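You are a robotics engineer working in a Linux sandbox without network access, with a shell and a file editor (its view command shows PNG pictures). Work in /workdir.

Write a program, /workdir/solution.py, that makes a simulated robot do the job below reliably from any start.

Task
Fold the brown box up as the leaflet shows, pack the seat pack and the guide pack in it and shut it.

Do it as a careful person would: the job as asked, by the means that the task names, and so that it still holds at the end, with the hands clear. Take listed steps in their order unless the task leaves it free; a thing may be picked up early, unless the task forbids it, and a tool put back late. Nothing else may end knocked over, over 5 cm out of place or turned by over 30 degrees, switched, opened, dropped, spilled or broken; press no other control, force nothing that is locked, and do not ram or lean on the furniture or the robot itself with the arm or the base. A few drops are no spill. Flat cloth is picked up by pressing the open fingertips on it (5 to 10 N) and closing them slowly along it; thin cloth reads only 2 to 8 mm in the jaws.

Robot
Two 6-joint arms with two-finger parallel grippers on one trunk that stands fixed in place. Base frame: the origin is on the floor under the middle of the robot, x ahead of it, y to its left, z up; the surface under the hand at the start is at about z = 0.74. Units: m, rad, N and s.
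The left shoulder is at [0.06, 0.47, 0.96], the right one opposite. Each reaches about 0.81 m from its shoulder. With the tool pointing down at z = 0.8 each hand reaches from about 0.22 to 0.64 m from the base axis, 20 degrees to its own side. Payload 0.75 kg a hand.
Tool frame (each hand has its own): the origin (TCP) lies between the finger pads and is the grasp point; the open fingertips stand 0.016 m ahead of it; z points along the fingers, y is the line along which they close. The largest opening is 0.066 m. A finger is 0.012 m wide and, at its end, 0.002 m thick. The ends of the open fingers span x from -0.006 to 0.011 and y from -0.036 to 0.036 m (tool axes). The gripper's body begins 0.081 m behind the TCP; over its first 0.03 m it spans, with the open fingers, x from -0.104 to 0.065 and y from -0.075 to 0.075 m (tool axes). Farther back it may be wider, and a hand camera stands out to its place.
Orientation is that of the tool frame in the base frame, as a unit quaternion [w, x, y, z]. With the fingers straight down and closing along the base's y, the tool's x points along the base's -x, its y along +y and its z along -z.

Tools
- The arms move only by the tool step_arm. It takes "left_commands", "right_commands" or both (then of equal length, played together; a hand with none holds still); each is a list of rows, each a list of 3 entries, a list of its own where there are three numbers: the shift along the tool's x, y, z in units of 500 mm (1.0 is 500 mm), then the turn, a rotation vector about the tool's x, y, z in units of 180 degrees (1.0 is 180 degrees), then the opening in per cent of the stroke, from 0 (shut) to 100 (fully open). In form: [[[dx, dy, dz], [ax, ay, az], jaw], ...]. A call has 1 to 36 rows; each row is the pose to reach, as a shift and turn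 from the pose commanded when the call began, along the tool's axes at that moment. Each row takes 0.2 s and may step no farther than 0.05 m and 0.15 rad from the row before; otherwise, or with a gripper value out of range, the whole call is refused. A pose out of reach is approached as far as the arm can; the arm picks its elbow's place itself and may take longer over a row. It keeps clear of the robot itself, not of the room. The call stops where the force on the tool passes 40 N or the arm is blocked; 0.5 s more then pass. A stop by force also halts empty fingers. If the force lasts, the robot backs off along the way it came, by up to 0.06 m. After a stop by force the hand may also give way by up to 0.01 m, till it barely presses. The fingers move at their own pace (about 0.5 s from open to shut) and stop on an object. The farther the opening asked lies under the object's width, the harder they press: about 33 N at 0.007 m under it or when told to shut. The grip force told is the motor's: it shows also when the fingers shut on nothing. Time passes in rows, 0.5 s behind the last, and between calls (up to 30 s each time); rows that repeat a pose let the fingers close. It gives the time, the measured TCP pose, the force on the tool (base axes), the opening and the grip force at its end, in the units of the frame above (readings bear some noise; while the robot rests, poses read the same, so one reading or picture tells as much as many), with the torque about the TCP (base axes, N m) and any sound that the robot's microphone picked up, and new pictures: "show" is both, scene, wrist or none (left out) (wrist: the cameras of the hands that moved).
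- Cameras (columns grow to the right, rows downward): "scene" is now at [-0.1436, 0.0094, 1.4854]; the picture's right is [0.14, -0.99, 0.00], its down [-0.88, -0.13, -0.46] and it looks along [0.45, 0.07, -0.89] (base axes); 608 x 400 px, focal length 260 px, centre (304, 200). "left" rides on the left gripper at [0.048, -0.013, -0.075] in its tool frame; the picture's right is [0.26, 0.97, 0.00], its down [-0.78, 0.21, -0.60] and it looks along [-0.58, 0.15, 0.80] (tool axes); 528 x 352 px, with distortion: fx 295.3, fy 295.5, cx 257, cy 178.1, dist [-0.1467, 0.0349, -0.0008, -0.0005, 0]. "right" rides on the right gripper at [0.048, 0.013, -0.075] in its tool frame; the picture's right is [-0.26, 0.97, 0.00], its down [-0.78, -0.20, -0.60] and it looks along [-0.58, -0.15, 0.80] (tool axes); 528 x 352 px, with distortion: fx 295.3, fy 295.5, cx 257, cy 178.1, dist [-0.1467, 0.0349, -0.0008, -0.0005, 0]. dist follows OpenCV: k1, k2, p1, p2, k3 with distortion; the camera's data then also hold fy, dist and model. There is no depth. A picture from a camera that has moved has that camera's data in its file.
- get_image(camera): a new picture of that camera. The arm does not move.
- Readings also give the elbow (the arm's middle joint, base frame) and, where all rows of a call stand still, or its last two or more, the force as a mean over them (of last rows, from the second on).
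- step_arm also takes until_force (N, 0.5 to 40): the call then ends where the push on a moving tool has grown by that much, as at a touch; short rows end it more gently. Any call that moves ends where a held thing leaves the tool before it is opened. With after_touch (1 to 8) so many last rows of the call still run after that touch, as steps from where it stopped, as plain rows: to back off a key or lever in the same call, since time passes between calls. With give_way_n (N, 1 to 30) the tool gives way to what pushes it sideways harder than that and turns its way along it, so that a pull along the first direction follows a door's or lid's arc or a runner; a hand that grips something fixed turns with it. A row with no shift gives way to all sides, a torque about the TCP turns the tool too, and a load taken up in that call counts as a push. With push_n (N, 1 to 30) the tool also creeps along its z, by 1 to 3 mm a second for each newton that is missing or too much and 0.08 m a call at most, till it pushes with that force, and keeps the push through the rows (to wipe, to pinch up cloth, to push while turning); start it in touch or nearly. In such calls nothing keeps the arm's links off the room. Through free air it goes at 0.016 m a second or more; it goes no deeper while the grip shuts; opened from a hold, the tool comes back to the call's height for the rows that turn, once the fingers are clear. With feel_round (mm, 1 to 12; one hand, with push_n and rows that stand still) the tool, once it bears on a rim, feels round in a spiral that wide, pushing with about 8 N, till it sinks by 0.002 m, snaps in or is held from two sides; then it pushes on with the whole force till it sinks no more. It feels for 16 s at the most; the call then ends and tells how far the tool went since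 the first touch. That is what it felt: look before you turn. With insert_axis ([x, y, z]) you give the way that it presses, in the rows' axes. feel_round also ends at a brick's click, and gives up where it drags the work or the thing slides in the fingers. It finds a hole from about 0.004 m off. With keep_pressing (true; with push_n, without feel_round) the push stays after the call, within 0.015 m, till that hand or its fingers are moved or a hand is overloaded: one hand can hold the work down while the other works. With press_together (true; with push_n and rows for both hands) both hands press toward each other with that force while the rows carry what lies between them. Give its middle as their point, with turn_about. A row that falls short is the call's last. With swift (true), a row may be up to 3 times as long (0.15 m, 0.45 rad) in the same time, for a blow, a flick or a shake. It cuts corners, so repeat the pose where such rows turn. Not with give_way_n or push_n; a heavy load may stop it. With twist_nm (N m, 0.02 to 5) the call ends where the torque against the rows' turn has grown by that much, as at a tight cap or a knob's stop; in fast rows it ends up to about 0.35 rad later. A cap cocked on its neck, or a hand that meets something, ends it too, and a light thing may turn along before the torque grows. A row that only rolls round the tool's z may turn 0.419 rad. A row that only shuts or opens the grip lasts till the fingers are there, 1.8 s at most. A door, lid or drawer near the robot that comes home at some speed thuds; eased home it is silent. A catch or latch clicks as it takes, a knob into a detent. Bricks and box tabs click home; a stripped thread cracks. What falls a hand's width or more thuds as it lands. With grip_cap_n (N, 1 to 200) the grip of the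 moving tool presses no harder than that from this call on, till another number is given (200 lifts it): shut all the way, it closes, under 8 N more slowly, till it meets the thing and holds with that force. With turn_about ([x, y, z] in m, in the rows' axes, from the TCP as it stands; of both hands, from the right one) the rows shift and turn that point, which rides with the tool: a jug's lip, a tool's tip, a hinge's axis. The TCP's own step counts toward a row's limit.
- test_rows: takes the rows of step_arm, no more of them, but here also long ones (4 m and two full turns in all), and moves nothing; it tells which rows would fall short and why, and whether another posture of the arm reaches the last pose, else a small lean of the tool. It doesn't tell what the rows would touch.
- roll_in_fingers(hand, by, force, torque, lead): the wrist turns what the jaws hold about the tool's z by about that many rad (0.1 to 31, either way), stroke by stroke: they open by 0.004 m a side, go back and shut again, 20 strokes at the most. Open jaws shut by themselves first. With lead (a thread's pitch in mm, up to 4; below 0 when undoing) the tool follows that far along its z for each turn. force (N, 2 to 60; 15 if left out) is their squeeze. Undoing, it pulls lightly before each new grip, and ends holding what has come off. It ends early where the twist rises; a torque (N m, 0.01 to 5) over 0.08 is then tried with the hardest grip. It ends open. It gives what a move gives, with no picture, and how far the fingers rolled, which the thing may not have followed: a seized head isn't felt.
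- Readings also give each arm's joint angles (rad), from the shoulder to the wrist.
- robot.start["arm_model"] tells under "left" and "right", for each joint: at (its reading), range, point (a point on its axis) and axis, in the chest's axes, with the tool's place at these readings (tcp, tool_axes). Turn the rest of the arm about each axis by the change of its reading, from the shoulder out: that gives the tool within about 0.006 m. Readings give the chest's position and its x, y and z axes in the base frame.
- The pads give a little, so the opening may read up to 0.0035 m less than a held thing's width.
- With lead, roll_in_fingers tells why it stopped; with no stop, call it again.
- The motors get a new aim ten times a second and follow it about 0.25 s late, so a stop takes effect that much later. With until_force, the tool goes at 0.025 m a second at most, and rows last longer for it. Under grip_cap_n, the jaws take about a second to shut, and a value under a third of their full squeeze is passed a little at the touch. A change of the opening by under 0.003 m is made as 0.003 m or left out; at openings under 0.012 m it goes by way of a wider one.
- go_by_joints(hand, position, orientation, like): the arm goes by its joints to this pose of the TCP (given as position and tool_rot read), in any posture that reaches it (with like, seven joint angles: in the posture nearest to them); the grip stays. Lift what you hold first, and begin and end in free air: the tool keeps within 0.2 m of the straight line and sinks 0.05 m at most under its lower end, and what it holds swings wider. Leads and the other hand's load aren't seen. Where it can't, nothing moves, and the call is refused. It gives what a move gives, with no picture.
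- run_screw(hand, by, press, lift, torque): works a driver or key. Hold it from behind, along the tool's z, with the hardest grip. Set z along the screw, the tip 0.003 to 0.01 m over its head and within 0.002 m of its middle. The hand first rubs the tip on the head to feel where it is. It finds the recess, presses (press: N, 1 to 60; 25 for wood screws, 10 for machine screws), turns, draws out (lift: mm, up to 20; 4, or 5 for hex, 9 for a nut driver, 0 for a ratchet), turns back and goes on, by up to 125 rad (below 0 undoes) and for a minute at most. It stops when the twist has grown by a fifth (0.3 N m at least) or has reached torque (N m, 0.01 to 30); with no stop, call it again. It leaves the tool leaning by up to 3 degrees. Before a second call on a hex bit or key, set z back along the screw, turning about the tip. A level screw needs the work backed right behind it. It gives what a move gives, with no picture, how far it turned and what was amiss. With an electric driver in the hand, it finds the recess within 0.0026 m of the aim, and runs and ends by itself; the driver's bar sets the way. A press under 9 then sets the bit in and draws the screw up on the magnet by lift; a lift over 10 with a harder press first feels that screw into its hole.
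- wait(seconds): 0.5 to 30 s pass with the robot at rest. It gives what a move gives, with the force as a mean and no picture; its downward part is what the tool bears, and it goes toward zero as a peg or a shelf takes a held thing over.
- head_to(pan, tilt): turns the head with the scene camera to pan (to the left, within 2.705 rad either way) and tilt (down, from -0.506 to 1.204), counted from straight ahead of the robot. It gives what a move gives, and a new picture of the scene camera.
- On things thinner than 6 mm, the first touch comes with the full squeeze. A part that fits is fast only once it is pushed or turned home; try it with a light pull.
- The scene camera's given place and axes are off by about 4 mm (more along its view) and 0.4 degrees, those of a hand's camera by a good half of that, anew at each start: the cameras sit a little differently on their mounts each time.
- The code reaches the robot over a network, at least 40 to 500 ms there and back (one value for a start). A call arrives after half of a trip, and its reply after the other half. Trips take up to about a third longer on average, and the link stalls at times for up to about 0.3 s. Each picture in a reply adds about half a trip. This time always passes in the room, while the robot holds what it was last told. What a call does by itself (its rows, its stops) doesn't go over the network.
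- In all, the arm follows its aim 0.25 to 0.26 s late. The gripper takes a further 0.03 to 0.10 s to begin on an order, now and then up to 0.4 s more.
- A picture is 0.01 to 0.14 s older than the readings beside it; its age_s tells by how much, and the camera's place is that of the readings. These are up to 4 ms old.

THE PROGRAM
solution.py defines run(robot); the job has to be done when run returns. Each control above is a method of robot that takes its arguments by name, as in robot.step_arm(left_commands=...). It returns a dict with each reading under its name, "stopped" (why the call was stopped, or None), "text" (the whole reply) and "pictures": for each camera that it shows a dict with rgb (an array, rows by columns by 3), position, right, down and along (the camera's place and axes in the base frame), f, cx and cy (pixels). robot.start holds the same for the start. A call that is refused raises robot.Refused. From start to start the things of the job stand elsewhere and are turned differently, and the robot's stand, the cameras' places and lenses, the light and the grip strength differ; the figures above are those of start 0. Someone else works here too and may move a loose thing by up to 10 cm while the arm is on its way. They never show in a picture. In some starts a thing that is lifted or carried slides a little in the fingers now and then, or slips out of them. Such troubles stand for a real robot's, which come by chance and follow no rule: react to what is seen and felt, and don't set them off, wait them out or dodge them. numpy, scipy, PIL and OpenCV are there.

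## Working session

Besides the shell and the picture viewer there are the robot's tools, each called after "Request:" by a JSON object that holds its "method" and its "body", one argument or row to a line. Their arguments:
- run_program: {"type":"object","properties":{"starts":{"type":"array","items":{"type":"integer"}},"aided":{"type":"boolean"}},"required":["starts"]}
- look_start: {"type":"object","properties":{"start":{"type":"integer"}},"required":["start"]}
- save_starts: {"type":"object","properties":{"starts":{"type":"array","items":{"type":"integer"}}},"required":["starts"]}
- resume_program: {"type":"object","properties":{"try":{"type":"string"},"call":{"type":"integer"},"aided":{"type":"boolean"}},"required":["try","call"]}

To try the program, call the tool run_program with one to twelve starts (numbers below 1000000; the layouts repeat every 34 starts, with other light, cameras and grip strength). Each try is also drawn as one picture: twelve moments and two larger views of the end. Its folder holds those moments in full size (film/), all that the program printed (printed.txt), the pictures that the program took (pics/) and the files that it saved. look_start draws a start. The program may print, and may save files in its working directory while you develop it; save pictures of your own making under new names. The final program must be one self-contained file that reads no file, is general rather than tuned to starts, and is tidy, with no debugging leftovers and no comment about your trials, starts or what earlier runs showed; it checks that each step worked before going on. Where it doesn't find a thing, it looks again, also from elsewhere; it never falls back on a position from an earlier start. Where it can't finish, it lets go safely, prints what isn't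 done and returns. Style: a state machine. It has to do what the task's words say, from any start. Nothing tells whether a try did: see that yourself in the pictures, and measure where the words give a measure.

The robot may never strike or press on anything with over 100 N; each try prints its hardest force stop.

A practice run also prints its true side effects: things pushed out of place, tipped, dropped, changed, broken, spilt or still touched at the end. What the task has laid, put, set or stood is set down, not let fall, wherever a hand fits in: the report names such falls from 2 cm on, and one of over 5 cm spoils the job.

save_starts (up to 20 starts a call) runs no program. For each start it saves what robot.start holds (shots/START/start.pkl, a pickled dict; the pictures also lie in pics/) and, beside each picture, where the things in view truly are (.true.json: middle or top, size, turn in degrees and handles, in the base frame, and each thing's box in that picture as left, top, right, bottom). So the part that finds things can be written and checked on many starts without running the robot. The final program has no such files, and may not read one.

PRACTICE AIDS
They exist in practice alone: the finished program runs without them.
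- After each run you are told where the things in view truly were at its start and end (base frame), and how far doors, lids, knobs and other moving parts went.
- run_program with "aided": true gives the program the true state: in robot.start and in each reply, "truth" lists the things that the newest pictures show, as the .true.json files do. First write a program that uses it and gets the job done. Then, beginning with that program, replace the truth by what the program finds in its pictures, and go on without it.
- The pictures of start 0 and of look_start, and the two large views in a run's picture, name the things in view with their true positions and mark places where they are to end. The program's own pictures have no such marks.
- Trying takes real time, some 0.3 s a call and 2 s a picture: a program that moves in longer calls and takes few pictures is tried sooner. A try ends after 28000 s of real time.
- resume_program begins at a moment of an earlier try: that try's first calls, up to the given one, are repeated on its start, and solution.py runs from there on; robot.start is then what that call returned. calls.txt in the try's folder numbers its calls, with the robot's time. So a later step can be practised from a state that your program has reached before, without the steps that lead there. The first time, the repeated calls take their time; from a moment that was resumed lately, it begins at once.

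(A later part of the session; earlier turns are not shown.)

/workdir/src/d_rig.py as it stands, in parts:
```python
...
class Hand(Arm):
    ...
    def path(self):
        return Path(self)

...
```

```bash
cd /workdir && cat src/d_rig.py src/e_bench.py
```

```text
# ---------------------------------------------------------------- moving

class Path:
    """Rows for one hand: the pose of its fingertips, their opening and the force that they exert."""

    def __init__(self, hand):
        self.hand, self.rows = hand, []
        (self.p, self.R), self.jaw, self.force = hand.aim(), hand.jaw, hand.force

    def add(self, p, R, jaw=None, force=FREE):
        self.p, self.R, self.jaw, self.force = p, R, self.jaw if jaw is None else jaw, wrench(force)
        self.rows.append((p, R, self.jaw, self.force))
        return self

    def through(self, rows):
        for row in rows:
            self.add(*row)
        return self

    def stay(self, count, jaw=None):
        return self.through([(self.p, self.R, jaw, self.force)] * count)

    def to(self, p=None, R=None, jaw=None, force=FREE, step=.02, turn=.1):
        """A straight line, along which the force changes too."""
        p0, R0, force0 = self.p, self.R, self.force
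        shift, twist = FREE if p is None else p - p0, FREE if R is None else rotvec(R @ R0.T)
        change = wrench(force) - force0
        rows = max(norm(shift) / step, norm(twist) / turn, norm(change) / 4, .1)
        return self.through((p0 + shift * k, turned(twist * k) @ R0, jaw, force0 + change * k)
                            for k in steps(0, 1, 1 / rows))

    def by(self, shift, **options):
        return self.to(self.p + shift, **options)

    def back(self, distance, **options):
        return self.by(-self.R[:, 2] * distance, **options)

    def swing(self, p, R, jaw):
        """A straight line on which the hand turns the way round that its joints allow."""
        hand, p0 = self.hand, self.p
        first, last = hand.reach(self.p, self.R, hand.goal), hand.reach(p, R)
        rows = max(np.abs(last - first).max() / .12, norm(p - self.p) / .035, .1)
        return self.through((p0 + (p - p0) * k, hand.pose(first + (last - first) * k)[1], jaw)
                            for k in steps(0, 1, 1 / rows))

    def play(self, free=False, laden=False, **options):
        """The robot stops both hands when card slides out from between the fingers, and when the
        joints' friction and a firm press add up to its limit. Neither is a fault: the rest is
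        played all the same, after a stop by force more lightly."""
        hand, other = self.hand, self.hand.other
        rows, before, held = self.rows, hand.q, other.path().stay(1).rows
        for stops in range(5):
            both = {hand: rows, other: held} if stops and held[0][3].any() else {hand: rows}
            stop = hand.rig.send(both, **({} if stops else options))
            if not stop:
                return hand.arrive(before) if free and not stops else None
            row, reason = stop
            pressing = max(norm(force[:3]) for *_, force in rows[max(row - 2, 0):row + 1] + held) > 8
            if not ('left the tool' in reason and not laden or 'force' in reason and pressing):
                break
            ease = .85 if 'force' in reason else 1
            rows = [(*place, force * ease) for *place, force in rows[max(row - 2, 0):]]
        raise Trouble(reason)


class Hand(Arm):
    """An arm that can be moved."""

    def __init__(self, rig, name):
        super().__init__(rig.robot.start, name)
        self.rig, self.side = rig, 1 if name == LEFT else -1

    @property
    def other(self):
        return self.rig.hands[RIGHT if self.name == LEFT else LEFT]

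    def path(self):
        return Path(self)

    def arrive(self, before):
        """End a move through free air. A wide miss means that an overload has changed the robot's command."""
        if norm(self.pose()[0] - self.aim()[0]) > .015:
            self.jump(*self.aim(), self.goal)
        else:
            self.learn(before)

    def jump(self, p, R, near=None):
        """Go by the joints through free air. The robot and this program then agree on the command."""
        q = self.reach(p, R, near)
        command = self.chain.forward(q - self.slack(q)[0])[:2]
        x, y, z, w = Rotation.from_matrix(command[1]).as_quat().tolist()
        for _ in range(3):
            reply = self.rig.call('go_by_joints', hand=self.name, position=command[0].tolist(),
                                  orientation=[w, x, y, z], like=np.insert(q, 2, 0).tolist())
            if not reply['stopped']:
                self.settle()
                self.command, self.goal = command, q
                return
        raise Trouble('the %s hand was stopped: %s' % (self.name, reply['stopped']))

    def split(self, commands):
        """The same way in steps that the robot takes, each with the number of its row."""
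        out, (p0, R0) = [], self.command
        for row, (p, R, jaw) in enumerate(commands):
            twist = rotvec(R @ R0.T)
            count = max(norm(p - p0) / .049, norm(twist) / .148, .1)
            out += [(p0 + (p - p0) * k, turned(twist * k) @ R0, jaw, row) for k in steps(0, 1, 1 / count)]
            p0, R0 = p, R
        return out

    def relative(self, commands):
        """These commands as the robot wants them. The last is the hand's command from now on."""
        (p0, R0), self.command, self.jaw = self.command, commands[-1][:2], commands[-1][2]
        return [[((p - p0) @ R0 / .5).tolist(), (rotvec(R0.T @ R) / np.pi).tolist(), float(jaw)]
                for p, R, jaw, _ in commands]

    def track(self, rows, lead=FREE, chunk=3):
        """Play rows a few at a time; a lead over them takes up what the fingertips lag. Gives that lead."""
        for i in range(0, len(rows), chunk):
            part = rows[i:i + chunk]
            self.path().through((p + lead, *rest) for p, *rest in part).play()
            lead = lead + .7 * (part[-1][0] - self.pose()[0])
            lead = lead * .02 / max(norm(lead), .02)
        return lead

    def travel(self, p, R, jaw, height, **options):
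        """Up to this height, across and down. Wide turns of the wrist are made on the hand's own side."""
        def raised(point):
            return np.r_[point[:2], max(point[2], height)]

        def aside(point):
            return np.array([point[0], self.side * max(self.side * point[1], .18), max(point[2], height + .04)])
        path = self.path()
        path.to(raised(path.p))
        if np.abs(self.reach(p, R) - self.goal)[3:].max() > .5:
            path.to(aside(path.p), step=.035).swing(aside(p), R, jaw)
        path.to(raised(p), R, jaw, step=.035).to(p).play(free=True, **options)


class Rig:
    """The robot with its hands, cameras and microphone."""

    def __init__(self, robot):
        self.robot, self.clicks, self.balances = robot, 0, {}
        self.hands = {name: Hand(self, name) for name in HANDS}

    def call(self, tool, **arguments):
        try:
            reply = getattr(self.robot, tool)(**arguments)
        except self.robot.Refused as refusal:
            raise Trouble('%s was refused: %s' % (tool, refusal))
        if 'left_position' in reply:
            for hand in self.hands.values():
                hand.read(reply)
                if reply['stopped']:
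                    hand.settle()
        self.clicks += reply['text'].count('click')
        return reply

    def send(self, rows, **options):
        """Play the rows of one hand or of both. If that is stopped, gives the first hand's row and why."""
        plans = {hand: hand.split(hand.commands(rows[hand])) for hand in rows}
        count = max(map(len, plans.values()))
        plans = {hand: plan + plan[-1:] * (count - len(plan)) for hand, plan in plans.items()}
        for first in range(0, count, 36):
            parts = {hand.name + '_commands': hand.relative(plan[first:first + 36]) for hand, plan in plans.items()}
            reply = self.call('step_arm', **parts, **options)
            if reply['stopped']:
                row = re.search(r'in row (\d+)', reply['stopped'])
                at = min(first + (int(row[1]) if row else 36), count) - 1
                return next(iter(plans.values()))[at][3], reply['stopped']
            if 'out of reach' in reply['text']:
                raise Trouble('a pose is out of reach')
        return None

    def look(self, camera):
        picture = self.call('get_image', camera=camera)['pictures'][camera]
        view = View(camera, picture, self.hands.get(camera), self.balances.get(camera))
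        self.balances[camera] = view.balance
        return view

    def wait(self, seconds):
        self.call('wait', seconds=seconds)


# ---------------------------------------------------------------- skills

# Looks for a lost thing: the cameras, and the pan to which the head turns first.
SEARCH = [((SCENE, LEFT), None), ((SCENE, RIGHT), .25), ((SCENE, LEFT), -.25), ((LEFT, SCENE), 0),
          ((RIGHT, LEFT), None)]


class Bench:
    """The robot at its table: finding things, going to them, gripping them and moving the box about."""

    def __init__(self, robot):
        self.rig = Rig(robot)
        self.left, self.right = self.hands = self.rig.hands[LEFT], self.rig.hands[RIGHT]
        self.box = Thing('brown box', blank_panels(), (1, 0))
        self.packs = [pack('seat pack', 78, 42, 24, (-1, -2)), pack('guide pack', 60, 46, 20, (2, 3))]
        self.sight, self.stowed = Sight(self.rig.hands, [self.box] + self.packs), set()

    # Looking

    def see(self, thing, *hands, shift=.002, turn=1., creases=(), yaws=(0,)):
        """Fit a thing, near where it was, to new pictures from the head and these hands."""
        views = [self.rig.look(camera) for camera in [SCENE] + [hand.name for hand in hands]]
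        self.sight.loosen(thing, shift, turn, creases)
        guesses = [{**shape, 'yaw': thing['yaw'] + yaw} for yaw in yaws for shape in thing.shapes]
        if shift > .01:
            guesses = self.sight.search(thing, views[:1], guesses)[:5]
        if not self.sight.fit(thing, views, guesses, SUPPORT if thing is self.box or self.in_box(thing) else .7):
            self.sight.known.discard(thing)
            raise Trouble('the %s is not where it was' % thing.name)
        self.sight.known.add(thing)

    def find(self, thing):
        """Search the whole table for a thing, from the head and, failing that, from elsewhere.
        It takes two cameras to tell a thing's shapes apart."""
        for cameras, pan in SEARCH:
            if pan is not None:
                self.rig.call('head_to', pan=pan, tilt=1.1)
                self.sight.remount(SCENE)
            cameras = cameras[:len(thing.shapes)]
            for hand in self.hands:
                if hand.name in cameras:
                    self.watch(hand)
                else:
                    self.park(hand)
            if self.sight.locate(thing, [self.rig.look(name) for name in cameras]):
                return
        raise Trouble('the %s is not to be seen' % thing.name)

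    def confirm(self, item):
        """Look for a pack where it was and, failing that, everywhere."""
        try:
            self.see(item, shift=.005, turn=3)
        except Trouble:
            self.upset(item)
            self.find(item)

    def survey(self, shift=.005, turn=3., **options):
        """Take both hands off the box and measure it with all three cameras."""
        for hand in self.hands:
            self.watch(hand)
        self.see(self.box, *self.hands, shift=shift, turn=turn, **options)

    # Going about

    def headroom(self, hand):
        """The height at which a hand passes over all that stands up on its side of the box."""
        corners = np.vstack([self.box.but(shape).corners() for shape in self.box.shapes])
        if hand is self.left:
            corners = corners[self.box.local(corners)[:, 1] > -75]
        return max(corners[:, 2].max(), TABLE + .02) + .045

    def travel(self, hand, p, R, jaw=100, **options):
        hand.travel(p, R, jaw, self.headroom(hand), **options)

    def park(self, hand):
        """Out of the head's view."""
        p = np.array([.3, hand.side * .42, 1.])
        if norm(hand.aim()[0] - p) > .002:
            hand.jump(p, leaning(-hand.side * 30, 0))

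    def watch(self, hand):
        """Clear of the box, with the hand's camera on it."""
        y = hand.side * np.clip(hand.side * self.box['y'] + .32, .15, .45)
        p = np.array([.34, y, .94])
        if norm(hand.aim()[0] - p) > .02:
            self.travel(hand, p, leaning(-hand.side * 75, 0))

    def approach(self, hand, thing, plan, jaw, back=.04, **options):
        """Go to just short of a planned pose and look again. Gives the pose as it is planned now."""
        p, R = plan()
        self.travel(hand, p - R[:, 2] * back, R, jaw, **options)
        self.see(thing, hand)
        p, R = plan()
        return hand.path().to(p - R[:, 2] * back * .75, R), p

    def press(self, hand, plan, force):
        """Press both open fingertips down. On flat card that tells how high they truly are."""
        path, p = self.approach(hand, self.box, plan, 100)
        path.to(p + Z * .012).to(p, step=.005).to(force=-Z * force).stay(1).play()
        miss = hand.pose()[0][2] - p[2]
        if abs(miss) > .008:
            raise Trouble('the %s fingertips are not on the card' % hand.name)
        if p[2] < TABLE + .01:
            self.sight.touch(hand, miss)
            hand.goal = hand.q

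    def lift(self, hand, height=.07):
        hand.path().to(*hand.pose()).by(Z * .01, step=.005).by(Z * (height - .01)).play()

    def grip(self, hand, thing, plan, width, jaw=45, back=.04, cap=25):
        path, p = self.approach(hand, thing, plan, jaw, back, grip_cap_n=cap)
        path.to(p, step=.01).stay(7, jaw=0).play()
        self.check_grip(hand, width)

    def check_grip(self, hand, width):
        if not width[0] < hand.width < width[1]:
            raise Trouble('the %s hand reads a width of %.1f mm' % (hand.name, hand.width))

    def release(self, hand, jaw=35, back=.05):
        hand.path().to().stay(3, jaw).back(back, step=.012).play()

    # Moving the box

    def on_floor(self, u, v, azimuth, tilt):
        """A plan for fingertips on the card, in the box's own axes."""
        return lambda: (self.box.at(u, v, 1 + 5.7 * abs(sind(tilt))), self.box.R @ leaning(azimuth, tilt))

    def lies_at(self, place, tolerance=1.):
        box = self.box
        miss = box['x'] - place[0], box['y'] - place[1], wrap(box['yaw'] - place[2], 180)
        return (np.abs(miss) < np.array([.01, .02, 5]) * tolerance).all()

    def slide(self, place, tolerance=1.):
        """Drag the box to a place (x, y, yaw) with the right hand's fingertips."""
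        box, hand = self.box, self.right
        for _ in range(4):
            if self.lies_at(place, tolerance):
                return
            goal, v = box.placed(*place), -10 if box['side+'] > 45 else CENTROID
            plans = [self.on_floor(0, v, azimuth, tilt) for tilt in (10, 0, 20, 30) for azimuth in (90, 0, 180, 270)]
            plan = max(plans, key=lambda plan: min(hand.margin([plan(), box.carried(plan(), goal)]), .25))
            self.press(hand, plan, 15)
            for _ in range(3):
                self.drag(hand, goal)
                if self.lies_at(place, .7 * tolerance) or hand.margin([box.carried(hand.pose(), goal)]) < .15:
                    break
            self.lift(hand)
            self.see(box, hand, shift=.004, turn=2)
        if not self.lies_at(place, 2 * tolerance):
            raise Trouble('the box does not slide to its place')

    def drag(self, hand, goal):
        """Card follows a turn of the fingertips only while it slides, so they go to and fro as they turn."""
        box, (p0, R0), down = self.box, hand.pose(), hand.force[:3]
        shift, turn = box.carried((p0, R0), goal)[0] - p0, wrap(goal['yaw'] - box['yaw'], 180)
        strokes = int(max(abs(turn) / 18 - norm(shift) / .15 + .8, 0))
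        path, across = hand.path(), unit(R0[:, 0] * [1, 1, 0])
        across *= -np.sign((spin(Z, turn / 2) @ across) @ [.5, 1, 0])
        for k in steps(0, 1, 1 / (norm(shift) / .01 + 14 * strokes + 2)):
            p = p0 + shift * k + spin(Z, turn * k) @ across * .035 * (1 - cosd(360 * strokes * k))
            heading = (p - path.p) / (norm(p - path.p) + .001)
            path.add(p, spin(Z, turn * k) @ R0, force=down + .35 * norm(down) * heading)
        path.stay(1).play()
        hand.path().to(*hand.pose(), force=down).stay(1).play()
        box.follow((p0, R0), hand.pose())
        self.see(box, shift=.02, turn=3 + abs(turn) / 2, yaws=-turn * steps(-.1, 1, 6 / max(abs(turn), 6)))

    def clamp(self, hand, u, tilt):
        """Grip the double front wall from above."""
        def plan():
            return self.box.at(u, 68.2, 22 + 5.5 * abs(sind(tilt))), self.box.R @ leaning(0, tilt)
        self.grip(hand, self.box, plan, (6.5, 11), jaw=50, cap=200)

    def steer(self, hand, place):
        """Take the clamped box to a place and hold it down there."""
        box, start = self.box, hand.pose()
        path = hand.path().to(*box.carried(hand.aim(), box.placed(*place)), step=.012, turn=.06)
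        path.to(force=-Z * 6).stay(1).play()
        box.follow(start, hand.pose())
        self.check_grip(hand, (6.5, 11))

    # Moving the packs

    def other_pack(self, item):
        return self.packs[item is self.packs[0]]

    def in_box(self, item):
        return np.abs(self.box.local(item.middle)[:2]).max() < 70

    def elbow_room(self, item):
        """How far (mm) the faces by which a pack is gripped are from the other pack and the box's outside."""
        others = [self.other_pack(item)] + ([] if self.in_box(item) else [self.box])
        faces = np.array([item.at(0, side * item.size[1] * 500) for side in (1, -1)])
        return min(norm(np.maximum(np.abs(place) - other.size * 500, 0)[:2])
                   for other in others for place in other.local(faces))

    def free_spot(self, item):
        """The pack as it would lie near by, clear of the box and of the other pack."""
        other = self.other_pack(item)
        spots = [item.placed(x, y, 90).but(item.resting()) for y in (.25, .28) for x in np.arange(.33, .5, .02)]
        return max(spots, key=lambda spot: 10 * min(norm(spot.middle - other.middle), .1)
                   - norm(spot.middle - item.middle))

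    def set_aside(self, item, height):
        spot = self.free_spot(item)
        self.carry(item, lambda: spot, height)
        self.see(item, self.left)

    @staticmethod
    def on_pack(item, azimuth, tilt, roll):
        """The pose of fingertips that grip a pack across its width."""
        return item.at(0, 0, 7 - item.size[2] * 500), item.R @ leaning(azimuth, tilt) @ spin(X, roll)

    def best_grip(self, item, place):
        """How to take a pack and how to hold it at its new place, if there is a way."""
        hand, ways = self.left, []
        for azimuth, tilt, roll, flip in itertools.product((0, 180), range(-36, 55, 9), (0, 9, -9), (0, 180)):
            grips = (azimuth, tilt, roll), (azimuth + flip, tilt, 0)
            take, put = self.on_pack(item, *grips[0]), self.on_pack(place, *grips[1])
            lean, slant = np.degrees(np.arcsin(take[1][2, :2]))
            if -55 < lean < 40 and abs(slant) < 25:
                poses = take, put, (take[0] + Z * .06, take[1])
                room = min(.3, *(hand.margin([pose]) for pose in poses))
                twist = hand.solve(*take)[0][5] - hand.solve(*put)[0][5]
                cost = abs(lean) / 600 + abs(tilt) / 2000 + abs(roll) / 100 + abs(twist) / 100
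                ways.append((room > .02, room - cost, grips))
        possible, _, grips = max(ways, default=(False, 0, None))
        return grips if possible and (item in self.stowed or self.elbow_room(item) > 15) else None

    def draw(self, item):
        """Drag a pack by its top toward free room. One that lies on its side falls flat."""
        hand, box = self.left, self.box
        shift = ((box if self.in_box(item) else self.free_spot(item)).middle - item.middle) * [1, 1, 0]
        if item.R[2, 2] < .5:
            shift = item.R[:, 2] * np.sign(item.R[:, 2] @ shift) * [1, 1, 0]
        shift *= min(.06 / norm(shift), 1)
        away = item.middle - hand.chain.shoulder

        def pose(tilt):
            top = item.middle + Z * (np.min(item.size / 2 / np.maximum(np.abs(item.R[2]), 1e-3)) + .0057 * sind(tilt))
            return top, leaning(np.degrees(np.arctan2(away[1], away[0])), tilt)
        tilt = max((0, 45, 60), key=lambda tilt: min(hand.margin([pose(tilt)]), .1) - tilt / 1e3)
        path, p = self.approach(hand, item, lambda: pose(tilt), 15)
        path.to(p, step=.008).to(force=-Z * 9).stay(1)
        path.by(shift, force=3 * unit(shift) - Z * 9, step=.008).stay(1).play()
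        self.lift(hand)
        self.upset(item)
        self.survey(shift=.02, turn=5)
        self.find(item)

    def upset(self, item):
        """The pack may now lie anywhere: flat, leaning, on end, on its side or on top of a wall."""
        item.shapes = [item.resting(TABLE, pitch) for pitch in (0, 30, -30, 55, -55, 90)]
        item.shapes += [item.resting(TABLE, roll=90), item.resting(TABLE + .046)]
        self.sight.known.discard(item)

    def carry(self, item, goal, height):
        """Pick a pack up, lift it by this height and set it down where goal() has it."""
        hand, width = self.left, item.size[1] * 1e3
        widths = width - 5, width + 3
        for _ in range(3):
            if not self.best_grip(item, goal()):
                self.draw(item)
        if not self.best_grip(item, goal()):
            raise Trouble('the %s cannot be gripped' % item.name)
        take, put = self.best_grip(item, goal())
        self.grip(hand, item, lambda: self.on_pack(item, *take), widths, jaw=opening(width + 18), back=.06, cap=15)
        self.upset(item)
        self.stowed.discard(item)
        origin = self.on_pack(item, *take)
        level = max(origin[0][2], self.on_pack(goal(), *put)[0][2]) + height
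        try:
            self.hover(hand, *self.on_pack(goal(), *put), level)
            self.check_grip(hand, widths)
            self.see(self.box, hand)
            self.set_down(hand, *self.on_pack(goal(), *put), widths)
        except Trouble:
            if widths[0] < hand.width < widths[1]:
                self.hover(hand, *origin, level)
                self.set_down(hand, *origin, widths)
            raise
        self.sight.lay(item, goal().state)

    def hover(self, hand, p, R, level):
        """Carry a pack straight up, and at that level to over a pose."""
        path = hand.path()
        path.to(np.r_[path.p[:2], level], step=.008)
        path.swing(np.r_[(path.p + p)[:2] / 2, level], R, 0).to(np.r_[p[:2], level]).play(laden=True)

    def set_down(self, hand, p, R, widths):
        path = hand.path()
        path.to(np.r_[p[:2], path.p[2]], R).to(p, step=.006).to(force=-Z * 3).stay(2).play(laden=True)
        self.check_grip(hand, widths)
        hand.path().to().stay(3, opening(widths[1] + 6)).by(Z * .075, step=.012).play()
```

```bash
cd /workdir && python3 - <<'E'
from PIL import Image, ImageDraw
import glob,os
fs=['runs/089_start200/pics/'+n+'.png' for n in ('000_scene','332_scene','333_right','340_scene','341_left','342_right')]
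W=Image.new('RGB',(3*608,2*400))
for i,f in enumerate(fs):
    im=Image.open(f); ImageDraw.Draw(im).text((3,3),os.path.basename(f),fill='red')
    W.paste(im,((i%3)*608,(i//3)*400))
W.save('/tmp/a.png')
E
cat dev/dry2.py; cat dev/wrap.py; ls runs/087_start144; ls runs/089_start200/pics | head
```

```text
"""dry2.py START [first state]: kinematic dry run of src/"""
import sys,os,pickle,traceback,glob,json
for f in sorted(glob.glob('/workdir/src/*.py')): exec(compile(open(f).read(),f,'exec'))
from scipy.optimize import nnls
np.set_printoptions(suppress=True,linewidth=200,precision=2)
STIFFNESS=STIFFNESS*1e6
N=int(sys.argv[1]); V='-v' in sys.argv; UNTIL=[a[6:] for a in sys.argv if a.startswith('until=')]
st=pickle.load(open('/workdir/shots/%d/start.pkl'%N,'rb')); jj=json.load(open('/workdir/shots/%d/pics/000_scene.true.json'%N)); T={t['name']:t for t in (jj if isinstance(jj,list) else [v for v in jj.values() if isinstance(v,list)][0])}
PLATE=cuboid((0.0,0.187),(-.6,.6),(.775,.833))
def dist(A,B):
    D=(A[:,None]-B[None]).reshape(-1,3)*1e3; x,_=nnls(np.vstack([D.T,np.full(len(D),1e3)]),[0,0,0,1e3],maxiter=2000); return float(np.linalg.norm(D.T@x/x.sum()))
PARTS='f f f f f f rail big wrist cam'.split()
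class Fake:
    class Refused(Exception): pass
    def __init__(s):
        s.start=st; s.A={h:Arm(st,h) for h in HANDS}; s.q={h:s.A[h].q for h in HANDS}; s.cmd={h:s.A[h].command for h in HANDS}; s.w={h:66. for h in HANDS}; s.t=0; s.reset(); s.free=None; s.n=0
    def reset(s): s.gap={}; s.room={h:9 for h in HANDS}; s.q5={h:9 for h in HANDS}; s.far={h:0 for h in HANDS}
    def true(s,h): return s.q[h]+s.A[h].slack(s.q[h])[0]
    def rep(s):
        r={'stopped':None,'text':'click' if getattr(s,'state','')=='latch_front' else '','time_s':s.t}; s.n+=1
        for h in HANDS:
            q=s.true(h); p,R=s.A[h].chain.forward(q)[:2]; x,y,z,w=Rotation.from_matrix(R).as_quat(); r.update({h+'_position':p,h+'_tool_rot':[w,x,y,z],h+'_joint angles':np.insert(q,2,0),h+'_width':s.w[h]/1e3,h+'_contact_force':[0,0,19]})
        return r
    def check(s,h):
        H={}
        for k in HANDS: a=s.A[k]; a.q=s.true(k)-(0 if not J.rig.hands[k].force.any() else s.true(k)-J.rig.hands[k].goal if k!=h else 0); a.width=s.w[k]; H[k]=list(zip(PARTS,a.solids()))
        a=s.A[h]; L=a.chain.limits; s.room[h]=min(s.room[h],np.minimum(a.q-L[:,0],L[:,1]-a.q).min()); s.q5[h]=min(s.q5[h],abs(a.q[4])); s.far[h]=max(s.far[h],a.reach_of(*a.pose()))
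        def note(k,d):
            if d<s.gap.get(k,(12,))[0]: s.gap[k]=(round(d),s.n)
        o=RIGHT if h==LEFT else LEFT
        for k,A in H[h]:
            if k!='f': note(h[0]+'.'+k+'/table',(A[:,2].min()-.74)*1e3)
            for n,B in [('plate',PLATE)]+[(o[0]+'.'+x,y) for x,y in H[o]]+(list(J.box.solids().items())+[(p.name,p.corners()) for p in J.packs] if s.free else []):
                if (np.maximum(A.min(0)-B.max(0),B.min(0)-A.max(0))<.012).all(): note(h[0]+'.'+k+'/'+n,dist(A,B))
    def step_arm(s,**k):
        h=LEFT if 'left_commands' in k else RIGHT; assert len([x for x in k if 'commands' in x])==1; p0,R0=s.cmd[h]; rows=k[h+'_commands']; assert len(rows)<=36
        for d,w,j in rows:
            s.cmd[h]=(p0+R0@np.array(d)*.5,R0@turned(np.array(w)*np.pi)); q,e=s.A[h].chain.inverse(*s.cmd[h],s.q[h])
            if abs(q-s.q[h]).max()>.6: s.gap['JUMP '+h]=((q-s.q[h]).round(1),s.n)
            if e>1e-3: s.gap['SHORT '+h]=(e,s.n)
            s.q[h]=q; s.w[h]=j*.66; s.check(h)
        s.t+=len(rows)*.2+.7; return s.rep()
    def go_by_joints(s,hand,position,orientation,like=None):
        w,x,y,z=orientation; s.cmd[hand]=(np.array(position),Rotation.from_quat([x,y,z,w]).as_matrix()); s.q[hand]=s.A[hand].chain.inverse(*s.cmd[hand],np.array(like)[JOINTS])[0]; s.t+=3; return s.rep()
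    def wait(s,seconds): s.t+=seconds; return s.rep()
F=Fake(); J=Job(F); pics=[0]
def see(self,thing,*hands,creases=(),**k):
    pics[0]+=1+len(hands); sh=thing.shapes; thing.shapes=[{}]; n=list(sh[0])
    if n and n[0][:4]=='side': thing.state[n[0]]=min(85,thing[n[0]]+29)
    elif F.state=='shut': thing.state.update(sh[0])
    else: thing.state.update(sh[-1])
Sight.fit=lambda *a:True; Sight.touch=lambda *a:None
def find(self,thing):
    t=T[thing.name]; thing.state=thing.placed(*t['centre'][:2],wrap(t['yaw']-180,180)).state; self.sight.known.add(thing)
Bench.see=see; Bench.find=find; Bench.check_grip=lambda *a:None; Rig.look=lambda *a:None; Sight.clearance=lambda *a:-np.linalg.norm(PLAN-[.44,-.46,.74],axis=2)
_t=Hand.travel
def trav(h,*a,**k):
    F.free=True
    try: _t(h,*a,**k)
    finally: F.free=None
Hand.travel=trav
state='look'; J.pending='calibrate'
while state!='done' and state not in UNTIL:
    F.state=state; F.reset(); t=F.t
    try: nxt=getattr(J,state)()
    except Exception: print(N,state,''.join(traceback.format_exc().splitlines(True)[-11:])); break
    bad=F.gap or min(F.room.values())<.1 or min(F.q5.values())<.15
    if V or bad: print(N,state,'%.0fs'%(F.t-t),' '.join('%s room %.2f q5 %.2f far %.3f;'%(h[0],F.room[h],F.q5[h],F.far[h]) for h in HANDS if F.far[h]),F.gap)
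    state=nxt
if V: print('time %.0f calls %d pics %d'%(F.t,F.n,pics[0]))


# ================================================================ development wrapper
import pickle, sys, traceback, os, time
np.set_printoptions(suppress=True, linewidth=200, precision=2)
NAMES={'front':'front wall','top':'wall top','inner':'inner wall','back':'back wall','lid':'lid','flap':'lid flap','side+':'left side','side-':'right side','front ear+':'left front ear','front ear-':'right front ear','back ear+':'left back ear','back ear-':'right back ear','wing+':'left lid wing','wing-':'right lid wing'}
def short(k): return k.replace('front ear','fe').replace('back ear','be')
def true_box(truth,box):
    T={t['name'].replace('brown box ',''):t for t in truth}
    if 'brown box' not in T: return box.but({k:T[n]['now'] for k,n in NAMES.items() if n in T})
    b=T['brown box']; out=box.placed(b['centre'][0],b['centre'][1],b['yaw']-180).but({k:T[n]['now'] for k,n in NAMES.items() if n in T}).but({'z':.7415,'tilt':b['tilt']})
    A=[];B=[]
    for k,n in NAMES.items():
        if n in T and k in('front','back','side+','side-'): A.append(box.panels[k]['pivot']); B.append(T[n]['pivot'])
    if len(A)>=3:
        A=np.array(A+[[0,0,0]]);B=np.array(B+[b['centre']]); R=Rotation.align_vectors(B-B.mean(0),A-A.mean(0))[0].as_matrix(); t=B.mean(0)-R@A.mean(0)
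        y=np.degrees(np.arctan2(R[1,0],R[0,0])); out=out.placed(t[0],t[1],out['yaw']+np.clip(wrap(y-out['yaw'],180),-.5,.5))
    return out.but({'yaw':wrap(out['yaw'],180)})
class Log:
    def __init__(s,robot):
        s.robot=robot; s.start=robot.start; s.Refused=robot.Refused; s.f=open('log.pkl','wb'); s.n=0; s.t=0; s.notes=[]; s.tb=Thing('box',blank_panels(),0); s.T={}; s.said={}; s.note('start',{},robot.start)
    def note(s,name,k,r):
        s.t=r.get('time_s',s.t); s.tb=true_box(r.get('truth',[]),s.tb); s.T.update({t['name']:t for t in r.get('truth',[])})
        s.notes+=[l for l in r.get('text','').split('\n') if re.search('heard',l)]+(['STOP '+r['stopped'][:60]] if r.get('stopped') else [])
        if 'left_position' in r: s.last=r
        q=dict(r); q['pictures']={c:{**p,'rgb':cv2.imencode('.png',np.asarray(p['rgb']))[1]} for c,p in r.get('pictures',{}).items()}
        pickle.dump((name,k,q,s.n),s.f); s.f.flush()
    def __getattr__(s,name):
        fn=getattr(s.robot,name)
        def call(**k):
            r=fn(**k); s.n+=1; s.note(name,k,r); return r
        return call
def fmt(v,d=0): return '['+' '.join('%.*f'%(d,x) for x in v)+']'
def tip_force(a):
    mid,half=a.slack(a.q); e=a.q-a.chain.inverse(*a.command,a.q)[0]-mid; w=1/(half*STIFFNESS)
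    return np.linalg.lstsq(a.chain.jacobian(a.q+a.offset,TIP)[:3].T*w[:,None],-e*STIFFNESS*w,rcond=None)[0]
ARM=('offset','low','high','jaw','command','goal','drag','force')
OWN=('stowed','rig','left','right','hands','box','packs','sight')
def snapshot(j):
    return dict(arms={a.name:{k:getattr(a,k) for k in ARM} for a in j.hands},things=[t.state for t in j.sight.things],shapes=[t.shapes for t in j.sight.things],clicks=j.rig.clicks,stowed=[t.name for t in j.stowed],balances=j.rig.balances,x=j.sight.x,P=j.sight.P,known=[t.name for t in j.sight.known],own={k:v for k,v in vars(j).items() if k not in OWN and not callable(v) and not isinstance(v,Thing)})
def upgrade(s):
    if 'pitch' in s['things'][0]: return s
    s=dict(s); n=len(s['x']); at=[n-8-14,n-8-14,n-4,n-4,n,n]; s['x']=np.insert(s['x'],at,0); P=np.insert(np.insert(s['P'],at,0,0),at,0,1)
    for i in np.array(at)+np.arange(6): P[i,i]=1e-4
    s['P']=P; s['things']=[{**t,'pitch':0.,'roll':0.} for t in s['things']]; return s
def restore(j,s):
    for a in j.hands: vars(a).update(s['arms'][a.name])
    s=upgrade(s); j.stowed={t for t in j.packs if t.name in s.get('stowed',())}
    for t,st in zip(j.sight.things,s['things']): t.state=dict(st)
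    for t,st in zip(j.sight.things,s.get('shapes',[])): t.shapes=st
    j.rig.clicks=s.get('clicks',0); j.rig.balances=dict(s.get('balances',{}))
    if 'shapes' not in s:
        a,b=[j.sight.index[t.name] for t in j.packs]; j.packs[0].state,j.packs[1].state=j.packs[1].state,j.packs[0].state
    j.sight.x,j.sight.P=s['x'].copy(),s['P'].copy(); j.sight.known={t for t in j.sight.things if t.name in s["known"]}; vars(j).update(s['own'])
class Enough(Exception): pass
def run(robot):
    if not globals().get('LOUD'): sys.stdout.flush(); sys.stdout=open('out.txt','w',buffering=1)
    L=Log(robot); j=Job(L); first='look'; keep=open('states.pkl','wb'); fits=open('fits.pkl','wb'); marks=open('marks.pkl','wb'); t0=time.time()
    if RESUME: L.n,first,s=pickle.loads(RESUME); restore(j,s)
    def who():
        f=sys._getframe(2); out=[]
        while f and len(out)<2:
            n=f.f_code.co_name
            if n not in('_run_module_as_main',"_run_code","run_path","play","see",'travel','track','wrapped','run','send','fit','locate') and n[0]!='<': out.append(n)
            f=f.f_back
        return '.'.join(out[::-1])
    def changes():
        b=L.tb; t=' '.join('%s %.0f'%(short(k),b[k]) for k in NAMES if abs(b[k]-L.said.get(k,0))>(.9 if k=='top' else 1.5)); L.said.update({k:b[k] for k in NAMES if abs(b[k]-L.said.get(k,0))>(.9 if k=='top' else 1.5)})
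        pose=np.array([b['x']*1e3,b['y']*1e3,b['yaw']])
        if (np.abs(pose-L.said.get('pose',0))>[1.5,1.5,1]).any(): t='box%s '%fmt(pose)+t; L.said['pose']=pose
        if b.state.get('tilt',0)>1: t+=' tilt %d'%b['tilt']
        t+=' '+' '.join(L.notes); L.notes.clear(); return t
    play=Path.play
    def played(path,*a,**k):
        try: play(path,*a,**k)
        finally:
            pickle.dump((L.n,snapshot(j)),marks); marks.flush()
            h=path.hand; b=j.box; print('  m',L.n,who(),h.name[0]+fmt(b.local(h.pose()[0]),1),'e'+fmt((h.pose()[0]-path.p)@b.R*1e3),'F'+fmt(tip_force(h)@b.R),'w%.1f'%h.width,changes())
    Path.play=played
    fit=Sight.fit; descend=Sight.descend
    def descended(S,*a): S.trials.append(descend(S,*a)); return S.trials[-1]
    Sight.descend=descended
    def fitted(S,thing,views,guesses=({},),*a,**k):
        pickle.dump((L.n,thing.name,[v.camera for v in views],list(guesses),snapshot(j),L.tb.state),fits); fits.flush(); was=thing.but({})
        S.trials=[]; ok=fit(S,thing,views,guesses,*a,**k); t=''
        if thing is j.box: b=L.tb; t=' '.join('%s %.0f/%.0f'%(short(k),thing[k],b[k]) for k in NAMES if abs(thing[k]-b[k])>3); half=180
        else: T=L.T.get(thing.name,{'centre':[0,0,0],'yaw':0}); b=thing.placed(*T['centre'][:2],T['yaw']); half=90; t='p%.0f r%.0f tilt %s z %.0f/%.0f'%(thing['pitch'],thing['roll'],T.get('tilt'),thing['z']*1e3,T['centre'][2]*1e3)
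        print(' v',L.n,who(),thing.name[:5],''.join(v.camera[0] for v in views),'ok' if ok else 'FAIL','%.2f'%max(S.trials,key=lambda t:t['merit'])['support'],'moved'+fmt([*((thing.middle-was.middle)[:2]*1e3),thing['yaw']-was['yaw']]),
              'err'+fmt([*((thing.middle-b.middle)[:2]*1e3),wrap(thing['yaw']-b['yaw'],half)],1) if L.T else fmt([*(thing.middle[:2]*1e3),thing['yaw']])+' '.join('%s %.0f'%(short(k),thing[k]) for k in thing.keys[4:] if abs(thing[k]-was[k])>3),t if L.T else '','|',changes())
        pickle.dump((L.n,snapshot(j)),marks); marks.flush()
        return ok
    Sight.fit=fitted
    for name in STATES:
        def wrapped(name=name,f=getattr(j,name)):
            pickle.dump((L.n,name,snapshot(j)),keep); keep.flush(); print('##',L.n,name,'t %.0f real %.0f'%(L.t,time.time()-t0),changes())
            if name==UNTIL: raise Enough()
            return f()
        setattr(j,name,wrapped)
    try: j.run(first)
    except Enough: pass
    except Exception: print(traceback.format_exc())
    print('## end',L.n,'t %.0f real %.0f'%(L.t,time.time()-t0),changes(),*[fmt(np.degrees(a.offset),1) for a in j.hands])
calls.txt
film
film.png
fits.pkl
log.pkl
marks.pkl
out.txt
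pics
printed.txt
solution.py
states.pkl
000_left.json
000_left.png
000_right.json
000_right.png
000_scene.json
000_scene.png
003_scene.json
003_scene.png
004_scene.json
004_scene.png
```

View /tmp/a.png

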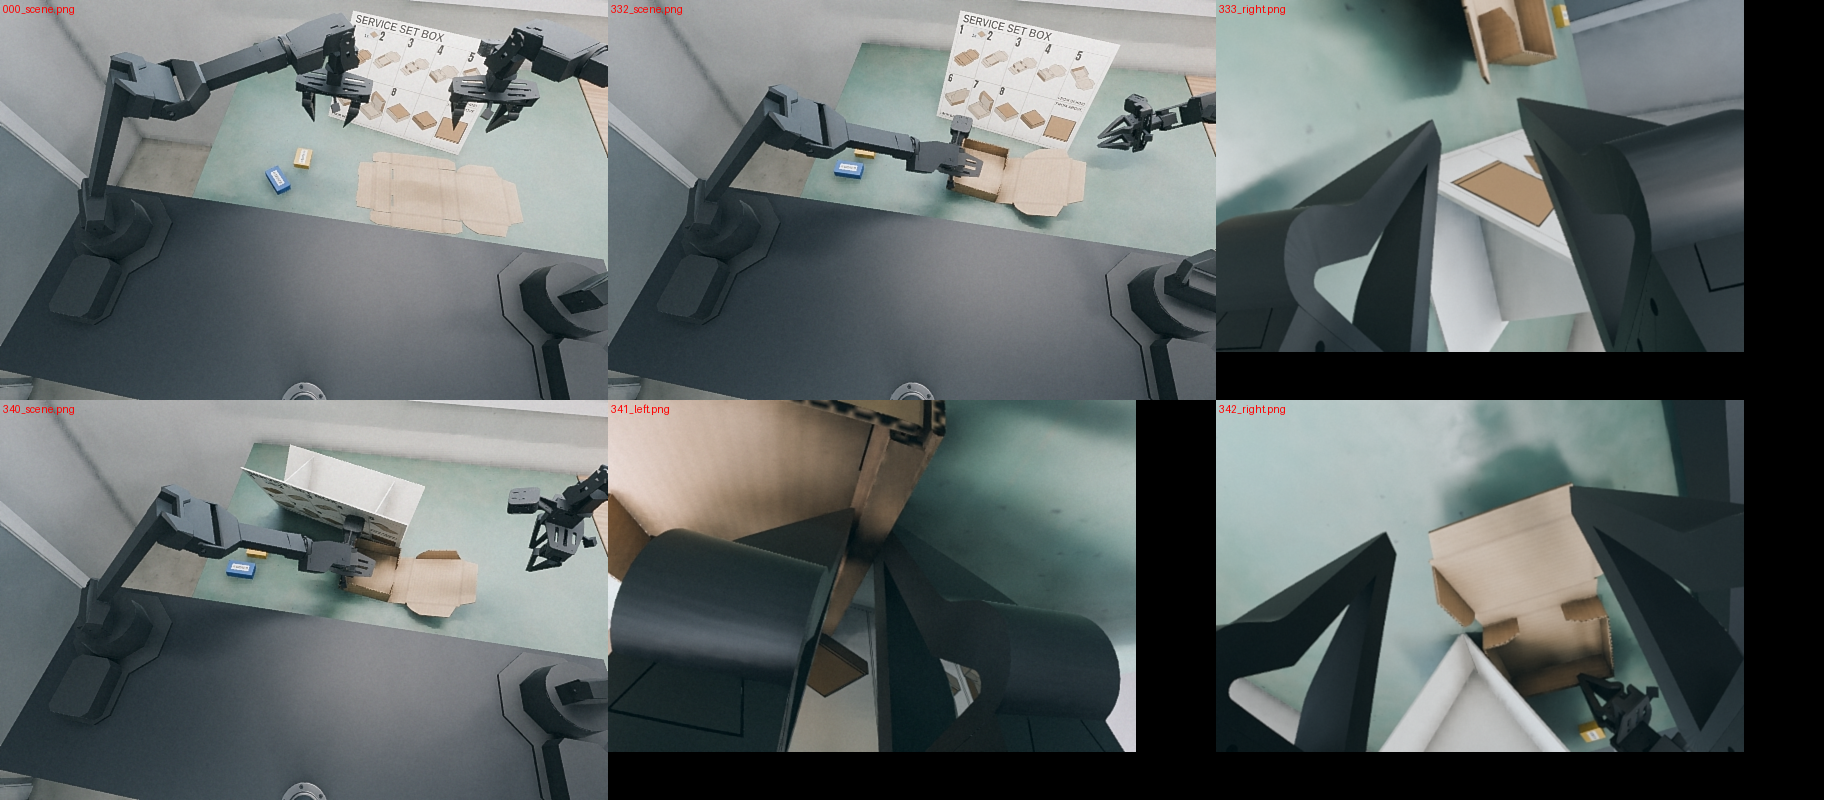

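Request:
{"method": "look_start", "body": {
  "start": 200
}}

```text
time_s: 0.0
left_position: [0.3522, 0.0361, 0.9812]
left_tool_rot: [-0.004, 0.001, 1.0, 0.007]
left_contact_force: [0.9, -0.4, 1.0]
left_moment: [-0.01, -0.05, 0.01]
left_width: 0.0661
left_gripper_force: 0.1
left_joint angles: [0.977, 0.639, 0.0, 0.881, 0.0, 1.639, 0.976]
left_elbow: [0.187, 0.282, 1.165]
right_position: [0.3706, -0.2703, 0.993]
right_tool_rot: [-0.005, 0.0, 1.0, -0.003]
right_contact_force: [0.3, 0.2, -0.6]
right_moment: [0.04, -0.05, 0.03]
right_width: 0.0661
right_gripper_force: 0.1
right_joint angles: [0.571, 0.065, 0.0, 1.717, 0.002, 1.372, 0.569]
right_elbow: [0.126, -0.4279, 1.256]
chest position: [-0.0001, 0.0001, 0.9601]
chest axes: [[1.0, -0.0004, 0.0], [0.0004, 1.0, 0.0], [0.0, 0.0, 1.0]]
head pan, tilt: [0.175, 1.059]
pictures: runs/090_start200/pics/000_scene.png, runs/090_start200/pics/000_right.png, runs/090_start200/pics/000_left.png
```

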